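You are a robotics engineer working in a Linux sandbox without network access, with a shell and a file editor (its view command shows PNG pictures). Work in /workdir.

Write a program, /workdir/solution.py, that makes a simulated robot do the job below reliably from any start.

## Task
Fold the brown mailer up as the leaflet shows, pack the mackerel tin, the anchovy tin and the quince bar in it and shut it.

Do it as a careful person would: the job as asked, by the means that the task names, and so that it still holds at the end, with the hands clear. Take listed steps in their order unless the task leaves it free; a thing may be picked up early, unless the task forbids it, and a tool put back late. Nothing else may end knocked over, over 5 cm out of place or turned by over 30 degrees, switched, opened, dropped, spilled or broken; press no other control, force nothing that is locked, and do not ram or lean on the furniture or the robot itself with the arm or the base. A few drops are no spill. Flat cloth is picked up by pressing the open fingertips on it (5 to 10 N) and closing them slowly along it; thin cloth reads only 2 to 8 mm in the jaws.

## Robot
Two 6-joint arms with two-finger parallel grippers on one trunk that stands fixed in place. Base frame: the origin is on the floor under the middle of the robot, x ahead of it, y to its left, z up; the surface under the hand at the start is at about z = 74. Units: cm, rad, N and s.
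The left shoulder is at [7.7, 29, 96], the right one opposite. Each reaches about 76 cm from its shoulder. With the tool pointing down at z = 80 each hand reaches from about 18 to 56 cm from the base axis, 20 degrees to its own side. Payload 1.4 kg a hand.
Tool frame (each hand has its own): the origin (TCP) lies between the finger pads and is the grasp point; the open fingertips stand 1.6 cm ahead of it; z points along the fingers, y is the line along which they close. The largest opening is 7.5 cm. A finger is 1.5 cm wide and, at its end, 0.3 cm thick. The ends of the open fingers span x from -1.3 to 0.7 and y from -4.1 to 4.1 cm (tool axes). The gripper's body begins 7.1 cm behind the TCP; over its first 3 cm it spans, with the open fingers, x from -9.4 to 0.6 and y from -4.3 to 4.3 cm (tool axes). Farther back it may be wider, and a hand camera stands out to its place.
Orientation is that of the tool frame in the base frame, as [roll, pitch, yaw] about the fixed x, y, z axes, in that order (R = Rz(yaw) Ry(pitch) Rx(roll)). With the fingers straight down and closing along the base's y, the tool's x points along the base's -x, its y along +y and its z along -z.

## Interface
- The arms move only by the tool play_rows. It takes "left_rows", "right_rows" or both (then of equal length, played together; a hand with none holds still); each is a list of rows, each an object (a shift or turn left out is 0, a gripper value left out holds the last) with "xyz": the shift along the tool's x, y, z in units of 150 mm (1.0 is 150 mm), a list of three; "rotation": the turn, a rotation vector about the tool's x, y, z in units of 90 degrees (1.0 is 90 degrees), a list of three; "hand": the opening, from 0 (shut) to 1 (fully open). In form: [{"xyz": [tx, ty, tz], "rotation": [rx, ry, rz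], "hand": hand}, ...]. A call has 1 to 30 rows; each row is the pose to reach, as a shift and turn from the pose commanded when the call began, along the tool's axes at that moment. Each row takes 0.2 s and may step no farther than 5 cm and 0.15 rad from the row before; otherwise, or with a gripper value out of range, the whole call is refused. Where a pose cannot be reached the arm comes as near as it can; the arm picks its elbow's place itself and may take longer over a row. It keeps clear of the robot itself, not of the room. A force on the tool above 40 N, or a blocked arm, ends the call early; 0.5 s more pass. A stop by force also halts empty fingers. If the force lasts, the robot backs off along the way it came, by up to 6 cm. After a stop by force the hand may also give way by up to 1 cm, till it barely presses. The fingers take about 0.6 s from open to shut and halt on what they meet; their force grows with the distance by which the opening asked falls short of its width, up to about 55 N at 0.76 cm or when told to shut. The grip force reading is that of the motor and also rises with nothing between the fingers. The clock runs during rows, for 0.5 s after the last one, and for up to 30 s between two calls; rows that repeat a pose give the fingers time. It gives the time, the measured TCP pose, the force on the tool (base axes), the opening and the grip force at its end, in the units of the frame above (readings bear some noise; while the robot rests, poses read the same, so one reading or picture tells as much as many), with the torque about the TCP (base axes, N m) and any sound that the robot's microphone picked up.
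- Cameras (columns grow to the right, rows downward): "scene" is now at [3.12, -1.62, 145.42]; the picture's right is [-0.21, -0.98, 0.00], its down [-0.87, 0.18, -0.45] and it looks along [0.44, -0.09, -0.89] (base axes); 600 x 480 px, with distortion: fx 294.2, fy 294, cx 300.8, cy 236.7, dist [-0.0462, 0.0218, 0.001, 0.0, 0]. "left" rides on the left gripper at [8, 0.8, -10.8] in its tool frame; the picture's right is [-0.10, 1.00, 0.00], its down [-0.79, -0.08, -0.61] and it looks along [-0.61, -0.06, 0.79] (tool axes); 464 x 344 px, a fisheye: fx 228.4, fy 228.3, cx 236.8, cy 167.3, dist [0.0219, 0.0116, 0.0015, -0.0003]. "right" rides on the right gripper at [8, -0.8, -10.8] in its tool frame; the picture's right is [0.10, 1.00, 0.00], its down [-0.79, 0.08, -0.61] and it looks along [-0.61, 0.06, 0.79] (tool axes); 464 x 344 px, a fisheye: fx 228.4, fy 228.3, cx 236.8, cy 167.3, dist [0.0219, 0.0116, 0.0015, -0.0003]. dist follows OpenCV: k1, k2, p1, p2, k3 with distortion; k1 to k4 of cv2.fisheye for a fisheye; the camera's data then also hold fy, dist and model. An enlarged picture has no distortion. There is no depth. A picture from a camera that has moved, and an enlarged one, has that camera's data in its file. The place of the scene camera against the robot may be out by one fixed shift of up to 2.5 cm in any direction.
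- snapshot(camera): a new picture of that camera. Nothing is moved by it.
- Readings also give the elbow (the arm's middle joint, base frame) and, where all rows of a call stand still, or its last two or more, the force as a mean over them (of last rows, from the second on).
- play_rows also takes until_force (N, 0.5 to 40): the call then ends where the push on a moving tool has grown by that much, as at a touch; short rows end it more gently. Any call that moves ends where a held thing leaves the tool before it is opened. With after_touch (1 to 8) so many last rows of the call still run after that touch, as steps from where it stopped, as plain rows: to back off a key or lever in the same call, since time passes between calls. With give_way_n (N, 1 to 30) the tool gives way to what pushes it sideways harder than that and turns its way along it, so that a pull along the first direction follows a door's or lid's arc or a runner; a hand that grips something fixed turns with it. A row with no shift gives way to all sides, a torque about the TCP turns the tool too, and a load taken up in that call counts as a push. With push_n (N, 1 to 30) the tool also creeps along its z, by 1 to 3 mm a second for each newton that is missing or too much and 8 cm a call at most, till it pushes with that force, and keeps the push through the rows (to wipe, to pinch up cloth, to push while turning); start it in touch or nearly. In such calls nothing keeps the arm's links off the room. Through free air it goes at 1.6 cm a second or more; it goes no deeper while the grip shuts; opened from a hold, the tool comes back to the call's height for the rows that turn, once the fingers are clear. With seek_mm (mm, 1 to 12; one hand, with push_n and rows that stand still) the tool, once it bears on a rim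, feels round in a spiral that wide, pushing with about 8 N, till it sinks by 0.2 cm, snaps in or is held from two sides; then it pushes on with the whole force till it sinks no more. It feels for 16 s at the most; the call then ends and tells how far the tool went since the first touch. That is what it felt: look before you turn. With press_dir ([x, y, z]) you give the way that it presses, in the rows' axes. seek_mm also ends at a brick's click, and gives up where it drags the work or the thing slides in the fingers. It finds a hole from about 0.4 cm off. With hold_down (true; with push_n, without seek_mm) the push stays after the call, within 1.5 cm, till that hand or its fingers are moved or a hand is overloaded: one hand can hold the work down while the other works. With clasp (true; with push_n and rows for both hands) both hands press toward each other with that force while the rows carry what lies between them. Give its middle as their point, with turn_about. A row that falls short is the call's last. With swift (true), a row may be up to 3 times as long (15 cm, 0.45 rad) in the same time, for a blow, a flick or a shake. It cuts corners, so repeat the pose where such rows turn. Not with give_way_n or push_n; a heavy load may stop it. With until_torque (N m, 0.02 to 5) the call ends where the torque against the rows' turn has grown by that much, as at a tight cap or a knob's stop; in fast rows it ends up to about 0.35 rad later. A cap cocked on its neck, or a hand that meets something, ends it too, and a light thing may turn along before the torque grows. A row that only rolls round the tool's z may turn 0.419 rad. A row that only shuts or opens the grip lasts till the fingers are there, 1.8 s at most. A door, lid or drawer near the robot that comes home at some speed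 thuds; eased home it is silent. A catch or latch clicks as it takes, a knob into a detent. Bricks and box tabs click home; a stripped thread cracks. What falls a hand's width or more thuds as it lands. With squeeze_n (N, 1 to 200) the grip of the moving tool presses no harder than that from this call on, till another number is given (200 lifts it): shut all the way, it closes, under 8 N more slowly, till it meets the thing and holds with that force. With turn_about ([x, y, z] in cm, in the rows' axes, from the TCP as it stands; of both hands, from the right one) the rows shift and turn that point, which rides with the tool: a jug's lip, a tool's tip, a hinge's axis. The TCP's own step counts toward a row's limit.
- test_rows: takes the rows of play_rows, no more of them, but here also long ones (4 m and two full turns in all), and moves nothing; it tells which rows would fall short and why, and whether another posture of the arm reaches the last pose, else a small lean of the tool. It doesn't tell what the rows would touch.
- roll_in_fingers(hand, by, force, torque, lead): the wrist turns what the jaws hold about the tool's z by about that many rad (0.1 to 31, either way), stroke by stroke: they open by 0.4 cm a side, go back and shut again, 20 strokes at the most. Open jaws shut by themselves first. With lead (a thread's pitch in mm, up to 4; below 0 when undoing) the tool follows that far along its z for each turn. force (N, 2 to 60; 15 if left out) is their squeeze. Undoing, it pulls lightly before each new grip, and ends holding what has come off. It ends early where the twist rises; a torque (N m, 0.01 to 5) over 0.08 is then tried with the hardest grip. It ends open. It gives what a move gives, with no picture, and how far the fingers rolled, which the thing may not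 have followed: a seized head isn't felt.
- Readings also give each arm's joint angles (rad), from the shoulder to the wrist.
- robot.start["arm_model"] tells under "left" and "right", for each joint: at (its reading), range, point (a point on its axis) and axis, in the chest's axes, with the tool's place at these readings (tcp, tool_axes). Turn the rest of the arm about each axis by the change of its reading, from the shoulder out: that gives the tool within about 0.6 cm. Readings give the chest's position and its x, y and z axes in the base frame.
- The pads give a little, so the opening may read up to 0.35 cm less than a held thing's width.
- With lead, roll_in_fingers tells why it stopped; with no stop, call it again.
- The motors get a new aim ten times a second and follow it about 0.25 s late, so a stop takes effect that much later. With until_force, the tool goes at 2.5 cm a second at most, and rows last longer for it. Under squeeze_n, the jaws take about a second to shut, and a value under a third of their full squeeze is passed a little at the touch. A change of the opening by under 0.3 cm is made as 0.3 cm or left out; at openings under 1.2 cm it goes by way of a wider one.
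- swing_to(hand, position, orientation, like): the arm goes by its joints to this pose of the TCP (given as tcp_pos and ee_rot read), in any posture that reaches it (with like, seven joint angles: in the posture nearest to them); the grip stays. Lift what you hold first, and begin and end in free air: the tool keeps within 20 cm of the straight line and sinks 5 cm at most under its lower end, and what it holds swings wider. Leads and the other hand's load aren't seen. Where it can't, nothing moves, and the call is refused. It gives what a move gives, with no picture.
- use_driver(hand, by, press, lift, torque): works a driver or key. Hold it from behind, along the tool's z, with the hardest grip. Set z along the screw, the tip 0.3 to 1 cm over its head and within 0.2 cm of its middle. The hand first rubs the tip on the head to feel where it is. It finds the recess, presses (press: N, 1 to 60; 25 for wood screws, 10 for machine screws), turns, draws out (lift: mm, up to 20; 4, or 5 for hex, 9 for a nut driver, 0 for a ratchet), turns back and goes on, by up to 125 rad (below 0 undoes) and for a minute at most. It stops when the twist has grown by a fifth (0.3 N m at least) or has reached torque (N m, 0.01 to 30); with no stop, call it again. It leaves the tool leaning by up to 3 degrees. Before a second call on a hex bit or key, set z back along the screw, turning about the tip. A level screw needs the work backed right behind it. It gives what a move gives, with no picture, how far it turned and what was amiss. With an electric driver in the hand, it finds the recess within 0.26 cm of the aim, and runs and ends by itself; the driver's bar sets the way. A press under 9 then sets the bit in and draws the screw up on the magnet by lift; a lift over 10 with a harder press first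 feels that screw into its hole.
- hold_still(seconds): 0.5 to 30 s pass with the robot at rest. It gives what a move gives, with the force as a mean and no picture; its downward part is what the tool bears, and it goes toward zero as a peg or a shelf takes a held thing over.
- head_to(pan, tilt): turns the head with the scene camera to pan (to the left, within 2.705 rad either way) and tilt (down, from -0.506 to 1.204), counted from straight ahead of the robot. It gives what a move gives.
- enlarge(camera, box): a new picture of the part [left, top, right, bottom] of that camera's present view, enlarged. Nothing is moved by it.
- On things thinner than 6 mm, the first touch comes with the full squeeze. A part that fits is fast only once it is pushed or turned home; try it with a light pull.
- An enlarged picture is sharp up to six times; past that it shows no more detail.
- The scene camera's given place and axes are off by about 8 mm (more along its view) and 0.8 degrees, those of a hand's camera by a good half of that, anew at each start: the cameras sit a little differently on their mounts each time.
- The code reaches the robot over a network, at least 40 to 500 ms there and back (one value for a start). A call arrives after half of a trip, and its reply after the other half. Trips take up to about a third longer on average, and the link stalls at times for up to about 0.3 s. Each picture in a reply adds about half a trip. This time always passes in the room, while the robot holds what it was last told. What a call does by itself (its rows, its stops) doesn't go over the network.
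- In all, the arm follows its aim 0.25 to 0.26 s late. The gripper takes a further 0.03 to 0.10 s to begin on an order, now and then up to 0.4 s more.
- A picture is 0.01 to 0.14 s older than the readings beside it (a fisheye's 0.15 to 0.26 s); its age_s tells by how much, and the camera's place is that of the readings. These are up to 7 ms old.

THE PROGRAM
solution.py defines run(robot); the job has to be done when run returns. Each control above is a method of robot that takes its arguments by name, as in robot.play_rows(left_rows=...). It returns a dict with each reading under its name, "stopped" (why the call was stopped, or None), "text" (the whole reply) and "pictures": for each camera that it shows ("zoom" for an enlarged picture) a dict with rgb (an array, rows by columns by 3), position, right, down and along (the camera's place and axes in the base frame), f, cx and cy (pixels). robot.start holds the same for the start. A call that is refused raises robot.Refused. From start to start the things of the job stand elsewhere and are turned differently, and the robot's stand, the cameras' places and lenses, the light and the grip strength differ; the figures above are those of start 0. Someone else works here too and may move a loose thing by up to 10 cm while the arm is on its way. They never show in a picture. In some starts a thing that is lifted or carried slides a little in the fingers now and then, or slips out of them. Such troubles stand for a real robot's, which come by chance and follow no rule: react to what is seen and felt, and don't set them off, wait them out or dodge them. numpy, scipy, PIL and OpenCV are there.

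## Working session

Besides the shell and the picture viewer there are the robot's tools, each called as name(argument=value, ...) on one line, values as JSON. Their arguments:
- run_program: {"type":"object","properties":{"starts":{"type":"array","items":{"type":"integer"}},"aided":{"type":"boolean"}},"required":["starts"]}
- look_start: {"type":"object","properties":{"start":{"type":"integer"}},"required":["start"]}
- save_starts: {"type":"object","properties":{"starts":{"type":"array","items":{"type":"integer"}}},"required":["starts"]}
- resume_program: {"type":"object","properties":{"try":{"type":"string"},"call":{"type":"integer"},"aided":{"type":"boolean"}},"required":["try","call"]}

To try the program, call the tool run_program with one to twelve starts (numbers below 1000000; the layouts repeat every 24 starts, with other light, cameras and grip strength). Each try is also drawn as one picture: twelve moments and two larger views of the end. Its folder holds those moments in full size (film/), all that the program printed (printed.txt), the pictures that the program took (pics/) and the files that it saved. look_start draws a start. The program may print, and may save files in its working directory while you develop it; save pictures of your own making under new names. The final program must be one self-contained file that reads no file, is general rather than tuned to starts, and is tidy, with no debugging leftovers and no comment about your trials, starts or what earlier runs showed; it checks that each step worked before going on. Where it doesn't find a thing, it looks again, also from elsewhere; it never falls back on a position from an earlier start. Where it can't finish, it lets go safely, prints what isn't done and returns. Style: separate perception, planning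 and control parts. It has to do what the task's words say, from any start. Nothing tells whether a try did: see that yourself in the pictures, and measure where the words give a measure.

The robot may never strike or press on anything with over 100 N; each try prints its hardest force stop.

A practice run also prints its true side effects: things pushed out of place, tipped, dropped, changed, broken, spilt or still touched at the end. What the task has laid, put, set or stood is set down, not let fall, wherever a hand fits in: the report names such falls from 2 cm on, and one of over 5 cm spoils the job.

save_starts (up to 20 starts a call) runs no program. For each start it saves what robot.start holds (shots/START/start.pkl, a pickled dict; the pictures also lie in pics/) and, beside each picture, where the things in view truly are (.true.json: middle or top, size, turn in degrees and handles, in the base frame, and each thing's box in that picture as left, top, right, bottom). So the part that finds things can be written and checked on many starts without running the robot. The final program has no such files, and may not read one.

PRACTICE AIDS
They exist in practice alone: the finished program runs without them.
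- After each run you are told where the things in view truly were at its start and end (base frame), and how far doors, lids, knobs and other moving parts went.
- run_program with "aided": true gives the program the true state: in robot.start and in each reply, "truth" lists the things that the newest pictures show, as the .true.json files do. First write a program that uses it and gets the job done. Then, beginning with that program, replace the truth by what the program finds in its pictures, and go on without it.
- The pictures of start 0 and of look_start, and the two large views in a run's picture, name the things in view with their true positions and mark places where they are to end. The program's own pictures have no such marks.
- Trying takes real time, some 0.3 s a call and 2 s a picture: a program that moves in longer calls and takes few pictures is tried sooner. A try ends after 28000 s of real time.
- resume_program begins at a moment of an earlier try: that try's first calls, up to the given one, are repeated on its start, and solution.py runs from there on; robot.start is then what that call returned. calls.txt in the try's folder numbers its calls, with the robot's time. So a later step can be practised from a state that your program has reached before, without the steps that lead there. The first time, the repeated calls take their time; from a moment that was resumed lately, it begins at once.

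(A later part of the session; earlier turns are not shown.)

```bash
cd /workdir; cut -c1-170 runs/067_start23/printed.txt | head -70; cut -c1-150 runs/081_start23/printed.txt | head -70
```

```text
45 under box 37.2,8.0,75.3 179 t7 F=80 B=21 lfe=-14 lbe=2 rfe=-14 lo=2 
46 rel box 37.0,8.2,74.3 180 t1 F=83 B=17 
49 held 
50 leant F=70 
51 75 B=65 Ld=10 Tk=2  |r 1.7,12.6,19.8 F -0.2,-1.7,0.0
53 138 B=134 Ld=-13 Tk=-3 lbe=0  |r 1.3,2.0,4.6 F 0.1,-2.5,-10.4
54 away box 37.0,8.4,74.1 -180 t0 B=137 Ld=-0 Tk=-1 lbe=-3 rfe=-11 rbe=-3 lo=-0  |r 1.3,1.8,4.3 F 0.0,-1.5,-8.8
55 145 B=142 lbe=-11 rbe=-11  |r 1.3,1.5,3.9 F -0.2,-1.3,-14.3
56 155 B=146 lbe=-21 rbe=-21  |r 1.4,1.5,3.4 F -0.1,-1.5,-18.3
57 165 B=150 lbe=-30 rbe=-30  |r 1.4,1.3,3.0 F -0.3,-2.1,-22.5
58 rel box 37.0,8.4,74.1 180 t0 B=86 lbe=-14 rbe=-14 
CK back 59
62 pinched box 36.6,8.0,74.3 177 t1 F=67 lfe=-10  |l 2.3,-8.1,4.3 F 0.3,0.8,-2.8 w0.26
66 carried box 39.5,2.2,74.1 -121 t0 F=80 B=82 lo=2 
71 pinched lo=0  |r 2.9,-7.1,4.6 F 0.2,0.3,-2.4 w0.26
74 carried box 39.0,0.2,74.1 -91 t0 F=85 
76 turned 
CK turned 77
81 held 
82 behind 
83 ear B=71 lbe=165  |l -5.8,6.4,3.3 F 0.3,1.1,-1.9
84 rel lbe=85 
85 behind 
86 ear F=71 lfe=172  |l -6.4,-6.1,2.5 F 1.6,-1.2,-2.0
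87 rel lfe=90 
CK ears1 88
94 held 
95 behind 
96 ear B=67 rbe=164  |r 5.9,6.3,3.3 F -0.4,1.4,-2.1
97 rel rbe=85 
98 behind 
99 ear F=73 rfe=170  |r 6.2,-6.2,2.5 F -0.6,-1.3,-0.2
100 rel rfe=88 
CK ears2 100
anchovy tin 4.78 0.0 0.24366221525393428
anchovy tin 4.58 14.6 0.24366221525393428
165 over box 39.0,0.1,74.1 -94 t0 F=91 B=89 lfe=90 lbe=90 rfe=90 rbe=90 lo=90 lt=80 li=99 ro=90 rt=80 ri=99  |l 3.5,-0.5,9.2 F -0.2,0.4,0.1 w4.55
166 down  |l 3.8,-0.0,1.2 F 0.5,1.8,-6.5 w4.55
anchovy tin 4.3,0.0,1.2 -6.0 0
fetched [52.0, 32.6, 75.0] 96.0
mackerel tin 5.43 13.0 0.30835710366244484
mackerel tin 5.43 12.8 0.30835710366244484
181 over  |l -3.6,-0.6,9.2 F -0.2,0.2,0.2 w5.41
182 down  |l -3.6,-0.4,0.5 F 0.4,1.6,-4.7 w5.41
mackerel tin -3.0,-0.9,1.3 174.0 0
quince bar 4.39 1.2 0.38766257697714934
quince bar 4.39 5.3 0.38766257697714934
191 over box 38.4,0.6,74.1 -96 t0  |r -2.6,0.0,9.3 F 0.3,0.3,0.4 w4.39
192 down  |r -2.5,0.3,2.7 F -0.6,1.2,-4.2 w4.39
quince bar -2.4,-0.1,3.2 175.0 0
CK packed 196
198 held  |r 2.7,-6.4,3.7 F -1.1,0.1,-16.7 w0.26
199 behind  |l -13.3,9.8,11.4 F 0.7,1.1,-0.5
200 40 lw=52  |l -12.1,3.3,10.4 F 1.8,-2.8,0.3 w4.0
201 100 lw=27  |l -8.3,2.4,11.3 F 1.2,0.2,0.0 w6.01
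202 145 Ld=-5 lw=34  |l -6.9,4.5,12.0 F 5.4,1.5,-1.9 w4.21
203 flat box 38.6,0.3,74.1 -98 t0 Ld=6 lw=2  |l -7.7,6.3,12.1 F 2.6,-0.1,-1.9 w0.23
204 rel lw=23 
207 rel box 41.7,0.3,74.1 -79 t0 
CK wing-1 209
211 held F=88 Ld=1  |l -2.7,-6.4,3.8 F 1.4,0.1,-17.5 w0.26
212 behind  |r 13.4,9.4,10.3 F -0.5,0.9,-0.4
213 40 box 41.8,0.2,74.6 -80 t4 F=91 rw=36  |r 12.3,3.4,10.2 F -3.0,-1.1,0.1 w3.95
214 100 box 41.8,0.2,74.2 -80 t0 F=87 rw=93  |r 9.0,2.6,11.2 F -3.2,-0.5,0.2 w6.06
215 145 Ld=-3 rw=140  |r 6.4,4.5,11.3 F -2.2,0.3,0.1 w4.16
216 flat Ld=2 rw=172  |r 6.6,6.2,11.4 F -0.0,0.3,-0.3 w0.52
217 regrip Ld=-0  |r 6.4,5.9,14.5 F -0.7,0.3,-0.1 w0.55
CK wing1 217
219 free  |l -15.1,-3.9,19.3 F -0.7,-0.3,1.3
220 lid F=89 B=91 Ld=49 lw=6  |r 6.7,6.0,5.4 F -0.5,0.6,-11.5 w0.55
222 30 Ld=55 Tk=7 lw=1  |l -1.7,-6.6,14.9 F 0.9,-0.9,-3.8 |r 6.8,5.7,4.8 F 0.3,0.1,-11.6 w0.6
223 75 Ld=57 Tk=2 lt=95  |l -1.6,-4.7,13.2 F 1.0,0.7,-4.2 |r 6.6,5.3,4.5 F 0.9,-3.7,-10.8 w0.65
224 115 Tk=5  |l -1.9,-2.9,12.4 F 5.1,5.4,-5.2 |r 6.5,5.0,4.3 F 0.9,-5.4,-10.2 w0.68
225 62 Ld=68 Tk=0 lw=-10  |l -1.9,-4.0,10.1 F 5.0,5.4,-4.3 |r 6.4,5.2,4.2 F 1.3,-6.2,-9.9 w0.68
226 75 box 42.1,0.3,74.2 -82 t0 Ld=78  |l -1.6,-4.3,8.1 F 5.5,6.3,-3.8 |r 6.3,5.7,4.5 F 1.4,-6.5,-8.8 w0.62
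227 off Ld=75 lw=-17 
228 held  |l -3.7,3.8,7.2 F 1.7,0.8,-9.6
229 out Ld=85 li=84 lw=-24 
231 shut Ld=88 lw=-26 rw=103  |r 6.2,-3.7,6.5 F -2.8,0.7,-11.0
233 end Ld=66 lw=-10 
236 end lw=-4 
```

```bash
cd /workdir; sed -n 75,130p dev/s1.py; cat dev/s2.py; sed -n '/^def sides/,/^def run/p' runs/080_start23/solution.py; sed -n 1,40p dev/s3.py; sed -n '/^def shut/,$p' dev/s4.py
```

```text
def front_wall(A,skip=0):
    B=Box(A); h,o='left','right'; X=2.5
    if not skip: hold=press(A,B,o,(X,9.5),lean(25,90,0),N=22); edge_lift(A,h,Plane(B,(X,6.4),-90,0),19.06,54); ck(A,'lift')
    V=Plane(B,(X,-6.4),-90,0); low=lambda g:(0,3.75*g+.1,1.6)
    f=lambda u,z,g=1:V.aim(u,z,45,g=g,off=low(g))
    A.move(**{h:[f(11,9),f(8,1.2),f(5.5,1.2),f(3.2,3)]},step=3); st(A,'under',[h])
    lift_off(A,o); st(A,'free',[h])
    A.move(**{h:[f(3.2,3,g) for g in (.8,.6,.4,.2,0)]},hold=4,squeeze_n=200); st(A,'pinched',[h])
    A.move(**{o:Aim([28,-30,92],lean(0,0,180))},step=4)
    def arc(a,r=3.5,N=0,g=None,shift=0):
        c,s=cs(a); r+=2; return V.aim(r*c+shift,.15+r*s,90-a,(0,-N),g,(0,0,-.4))
    A.move(**{h:[arc(a) for a in (45,60,75,90)]+[arc(100,N=3,shift=1)]}); st(A,100,[h])
    A.move(**{h:[arc(80),arc(58),arc(58,g=.25),arc(58,g=.25),arc(58,3),arc(58,3,g=0)]},hold=3); st(A,'regrip',[h])
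    A.move(**{h:[arc(a,3,N=2,shift=max(0,a-80)*.12) for a in (75,90,105,120,138)]}); st(A,138,[h])
    for a,N in ((145,12),(150,18),(154,23)):
        A.move(**{h:arc(a,3,N=N,shift=7)},step=.7,hold=1); st(A,a,[h])
    A.move(**{h:[arc(140,3,2,shift=7)]+[arc(a,3,shift=(a-80)*.12) for a in (120,100)]+[arc(85,3,2)]}); st(A,'back')
def back_wall(A):
    B=Box(A); h,o='right','left'; X=1.5
    V=Plane(B,(X,6.4),90,0); Ro=lean(35,-90,0)
    def arc(a,r,T=0,N=0):
        c,s=cs(a); return V.aim(r*c+.4*s,.15+r*s-.2*c,np.interp(a,[90,150],[45,8]),(-T*s,T*c-N),0)
    A.move(**{h:[V.aim(28,7,45,g=0),V.aim(27,1,45),V.aim(23,1,45),arc(14,21)]},step=3); st(A,'under')
    a=A.aim[o].but(F=(0,0,0)); A.move(**{o:[a]+[a.but(g=.3)]*3+[a.but(pt=a.pt+[0,0,5.5])]}); st(A,'rel')
    hold=press(A,B,o,(X,-2.5),lean(5,-90,0),N=20,above=8.5); st(A,'held')
    A.move(**{o:hold(R=Ro)},step=3); st(A,'leant'); B=Box(A); V=Plane(B,(X,6.4),90,0)
    A.move(**{h:[arc(a,21,.5) for a in range(25,80,10)]},step=3); st(A,'75',[h]); snap(A)
    A.move(**{h:[arc(80,15,1),arc(85,9,2),arc(90,5.2,3),arc(105,5.2,4),arc(120,5.2,4),arc(135,5.2,5),arc(138,5.2,5,5)]},step=2); st(A,'138',[h])
    A.move(**{o:[hold(R=Ro).but(F=(0,0,0)),B.aim((X,-3,1.5),Ro),B.aim((X,-6.5,7.5),Ro),B.aim((X,-21,8),Ro)]},step=3); st(A,'away',[h])
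    for a,N in ((145,10),(155,12),(165,14)):
        A.move(**{h:[arc(a,5.2,4,N)]},step=.6,hold=2); st(A,a,[h])
    A.move(**{h:[arc(a,5.2,T) for a,T in ((150,3),(135,2),(120,1),(100,0),(80,0))]},step=1.5); st(A,'rel')
    A.move(**{h:[V.aim(12,8,45),V.aim(22,16,20)]},step=4)
def pinch_front(A,h,xdir,X):
    B=Box(A); V=Plane(B,(X,-6.4),-90,xdir); a0=A.T['front wall']['now']
    def arc(a,r,F=0,g=None):
        c,s=cs(a); return V.aim(r*c,.15+r*s,90-a,(0,-F),g)
    A.move(**{h:[arc(a0,12,g=.5),arc(a0,8),arc(a0,4)]},step=3,turn=.14)
    A.move(**{h:[arc(a0,4,g=0)]},hold=4,squeeze_n=200); st(A,'pinched',[h]); A.move(**{h:[arc(a,4) for a in np.linspace(a0,85,3)]})
    return B,V,arc,a0
def carry(A,h,B,goal,keep=False):
    a=A.aim[h]; pt=B.loc(a.pt); R=B.R.T@a.R; d=np.array([goal[0]-B.pose[0],goal[1]-B.pose[1],wrap(goal[2]-B.yaw)])
    A.move(**{h:[Box(None,pose=B.pose+d*t).aim(pt+[0,0,.2],R) for t in np.linspace(0,1,7)]},step=2,turn=.1)
    if keep: return A.move(**{h:A.aim[h].but(F=(0,0,-3))})
    a=A.aim[h]; A.move(**{h:[a.but(g=.7)]*3+[a.but(pt=a.pt-8*a.R[:,2])]}); st(A,'carried')
def turn_box(A):
    h='left'; B,V,arc,a0=pinch_front(A,h,0,2.5)
    snap(A); carry(A,h,Box(A),(39,3,-120)); snap(A)
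    A.move(left=Aim([30,33,92],lean(0,0,180)),step=4)
    h='right'; A.move(right=Aim([30,-20,90],lean(0,0,-120)),step=4); B,V,arc,a0=pinch_front(A,h,0,3); carry(A,h,B,(39,0,-90))
    A.move(right=Aim([30,-25,92],lean(0,0,180)),step=4); snap(A); st(A,'turned'); zoom(A,Box(A).P(0,0,5),90)
def ear(A,m,end,top=175):
    B=Box(A,m); h=B.Rt
    def f(e,z=2.6,r=4.2,T=0,g=0):
        c,s=cs(e); d=np.array([c,-end*s,0]); out=np.array([s,end*c,0])
        p=np.array([10,6.6*end,z])+r*d+.5*out; I=lambda *v:np.interp(e,[0,45,110,170],v)
        R=lean(I(35,35,27,27),I(0,-15,-65,-90),I(260,240,215,205)) if end>0 else lean(I(15,18,20,14),I(0,-20,-45,0),I(195,210,215,190))
        return B.aim(p,R,-T*out,g)
    a=f(-55); A.move(**{h:[f(0,12,9),a.but(pt=a.pt-7*a.R[:,2],g=0),a]},step=3,turn=.14); st(A,'behind')
    A.move(**{h:[f(e,T=1.5) for e in np.linspace(-25,top,11)]},step=2); st(A,'ear',[h])
    A.move(**{h:[f(e) for e in (150,125,100,75)]+[f(60,8,7)]},step=2.5); st(A,'rel')
def ears(A,m):
    B=Box(A,m); o=B.L
    hold=press(A,B,o,(-4.5,-1.5),RX(20)@lean(15,180,-100),N=15,above=11); snap(A); st(A,'held')
    ear(A,m,1); ear(A,m,-1)
def stroke_ear(A,m,end,stay=False):
    B=Box(A,m); h=B.Rt; R=lean(45,0,180); wall=A.T['back wall' if end>0 else 'front wall']['now']
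    def f(a,N=0,T=0,up=0):
        c,s=cs(a); Y=6.4+5.9*c-3.3*s; w=min(7.5,Y+.3)
        return B.aim((10.6,end*(Y-w/2-.2),5.9*s+3.3*c+up),R,(0,-end*T,-N),w/7.5,(-2.7,0,-.55))
    A.move(**{h:[f(wall,up=4),f(wall,up=1.5)]},step=3,turn=.14,hold=1)
    A.move(**{h:[f(wall,4)]},step=.6); st(A,'on',[h])
    A.move(**{h:[f(a,5,1) for a in np.linspace(wall,95,7)[1:]]},step=2); st(A,'down',[h])
    if stay: A.move(**{h:f(93,14,1)},step=.6); st(A,'stay',[h])
    else: A.move(**{h:[f(85,up=.5),f(80,up=4)]},step=1.5); st(A,'up')
def sides(A):
    for m in (1,-1):
        tilt_under(A,m); snap(A); roll2(A,m); lock(A,m); B=Box(A,m); let_go(A,B.Rt); let_go(A,B.L); snap(A); ck(A,f'side{m}')
    A.move(left=Aim([30,30,92],lean(0,0,180)),right=Aim([30,-30,92],lean(0,0,180)),step=4); snap(A); zoom(A,Box(A).P(0,0,8),80); st(A,'end'); ck(A,'box')
def run(robot):
def side_aim(B,X,z,tl,F=(0,0),g=None,off=TIP,Y=-1,back=20):
    return B.aim((X,Y,z),RY(tl)@lean(back,-90,-90),(F[0],0,F[1]),g,off)
def let_go(A,h):
    a=A.aim[h].but(F=(0,0,0)); A.move(**{h:[a,a.but(g=.45),a.but(),a.but(),a.but(pt=a.pt-9*a.R[:,2])]},squeeze_n=200); st(A,'rel')
def roll2(A,m,r=3.6):
    A.clicks=0; B=Box(A,m); h,o=B.Rt,B.L; held=A.aim[o]; brace=lambda n:held.but(F=B.R@np.array([n,0,-15.]))
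    def up(a,T=0,d=6.3+r):
        c,s=cs(a); return side_aim(B,10.33+d*c+.35*s,.15+d*s-.35*c,45,(-T*s,T*c),0,back=np.interp(a,[20,70],[5,22]))
    def over(t,T):
        c,s=cs(t); tl=45-t/6; w=np.interp(t,[20,60,90],[0,6,6.6]); a=np.interp(t,[30,90],[r,5.4])
        return side_aim(B,10.33-a*s+.35*c,6.45+a*c+.2*s,tl,(-T*c-s,-T*s),w/7.5,(0,w/2,1.6),back=22)
    def down(i,b=4.9):
        c,s=cs(i); tl=30*max(0,70-i)/70; cl,sl=cs(tl); w=(b*c+.85+.1*s)/cl
        return side_aim(B,10.48,6.4-b*s-w*sl,tl,(-2,-4*c),w/7.5,(0,-w/2,1.6),back=22)
    A.move(**{h:[up(a,1.5) for a in (15,30,45,60,75,90)]},step=2); st(A,'upright',[h])
    A.move(**{h:[over(t,T) for t,T in ((0,4),(15,6),(30,5))],o:brace(5)},step=1); st(A,'t30',[h])
    A.move(**{h:[over(t,4) for t in (45,60,75,90)],o:brace(0)},step=1); st(A,'t90',[h])
    A.move(**{h:[down(i) for i in (0,15,30,42,52,60)]},step=.5,turn=.05); st(A,60,[h])
    A.move(**{h:[down(i) for i in (66,70,74,78,82,86)]},hold=1); st(A,86,[h])
def lock(A,m):
    B=Box(A,m); h=B.Rt
    f=lambda z,w=1.6:side_aim(B,10.48,z,0,(-1.5,3*(z>2)),w/7.5,(0,-w/2,1.6),back=22)
    g=lambda z,N:side_aim(B,10,z,0,(-1,-N),0,back=22)
    for S in (14,12,16,10,14):
        for way in ([g(2,0)]*7,[g(1.3,16),g(1,28),g(1,28),g(1,28)],[g(1.3,0),f(1.3),f(1.3),f(2.2)]):
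            r=A.move(**{h:way},step=.7,squeeze_n=S); st(A,f"S{S} {r[h+'_grasp_force']}",[h])
        if A.clicks>=2: break
def tilt_under(A,m,X=-4):
    B=Box(A,m); h,o=B.Rt,B.L; a0=A.T['front wall']['now']
    def arc(a,r,g=None,F=0):
        c,s=cs(a); return B.aim((X,-6.4-r*c,.15+r*s),RX(90-a)@lean(25,180,180),(0,0,-F),g)
    A.move(**{h:side_aim(B,27,11,30,g=0,back=5)},step=4)
    A.move(**{o:[arc(a0,12,.5),arc(a0,8),arc(a0,3)]},step=3,turn=.14)
    A.move(**{o:[arc(a0,3,0)]},hold=4,squeeze_n=200); st(A,'pinched',[o])
    a=arc(88,3); Q=B.R@RX(-6)@RY(-4)@B.R.T; c=B.P(-23,6.4,0)
    A.move(**{o:[a,a.but(pt=c+Q@(a.pt-c),R=Q@a.R)]},step=1); st(A,'tilted',[o])
    A.move(**{h:[side_aim(B,26,1,45,back=5),side_aim(B,21.5,1,45,back=5)]},step=3); st(A,'under',[h])
    A.move(**{o:[a,arc(90,3,F=15)]},step=1); st(A,'down',[o])
def shut(A):
    for m in (-1,1):
        hold_front(A,m); wing(A,m,m>0); B=Box(A,m)
        if m<0: carry(A,B.L,Box(A),(43,0,-80),True); let_go(A,B.L); home(A); snap(A)
        ck(A,f'wing{m}')
    tuck(A)
```

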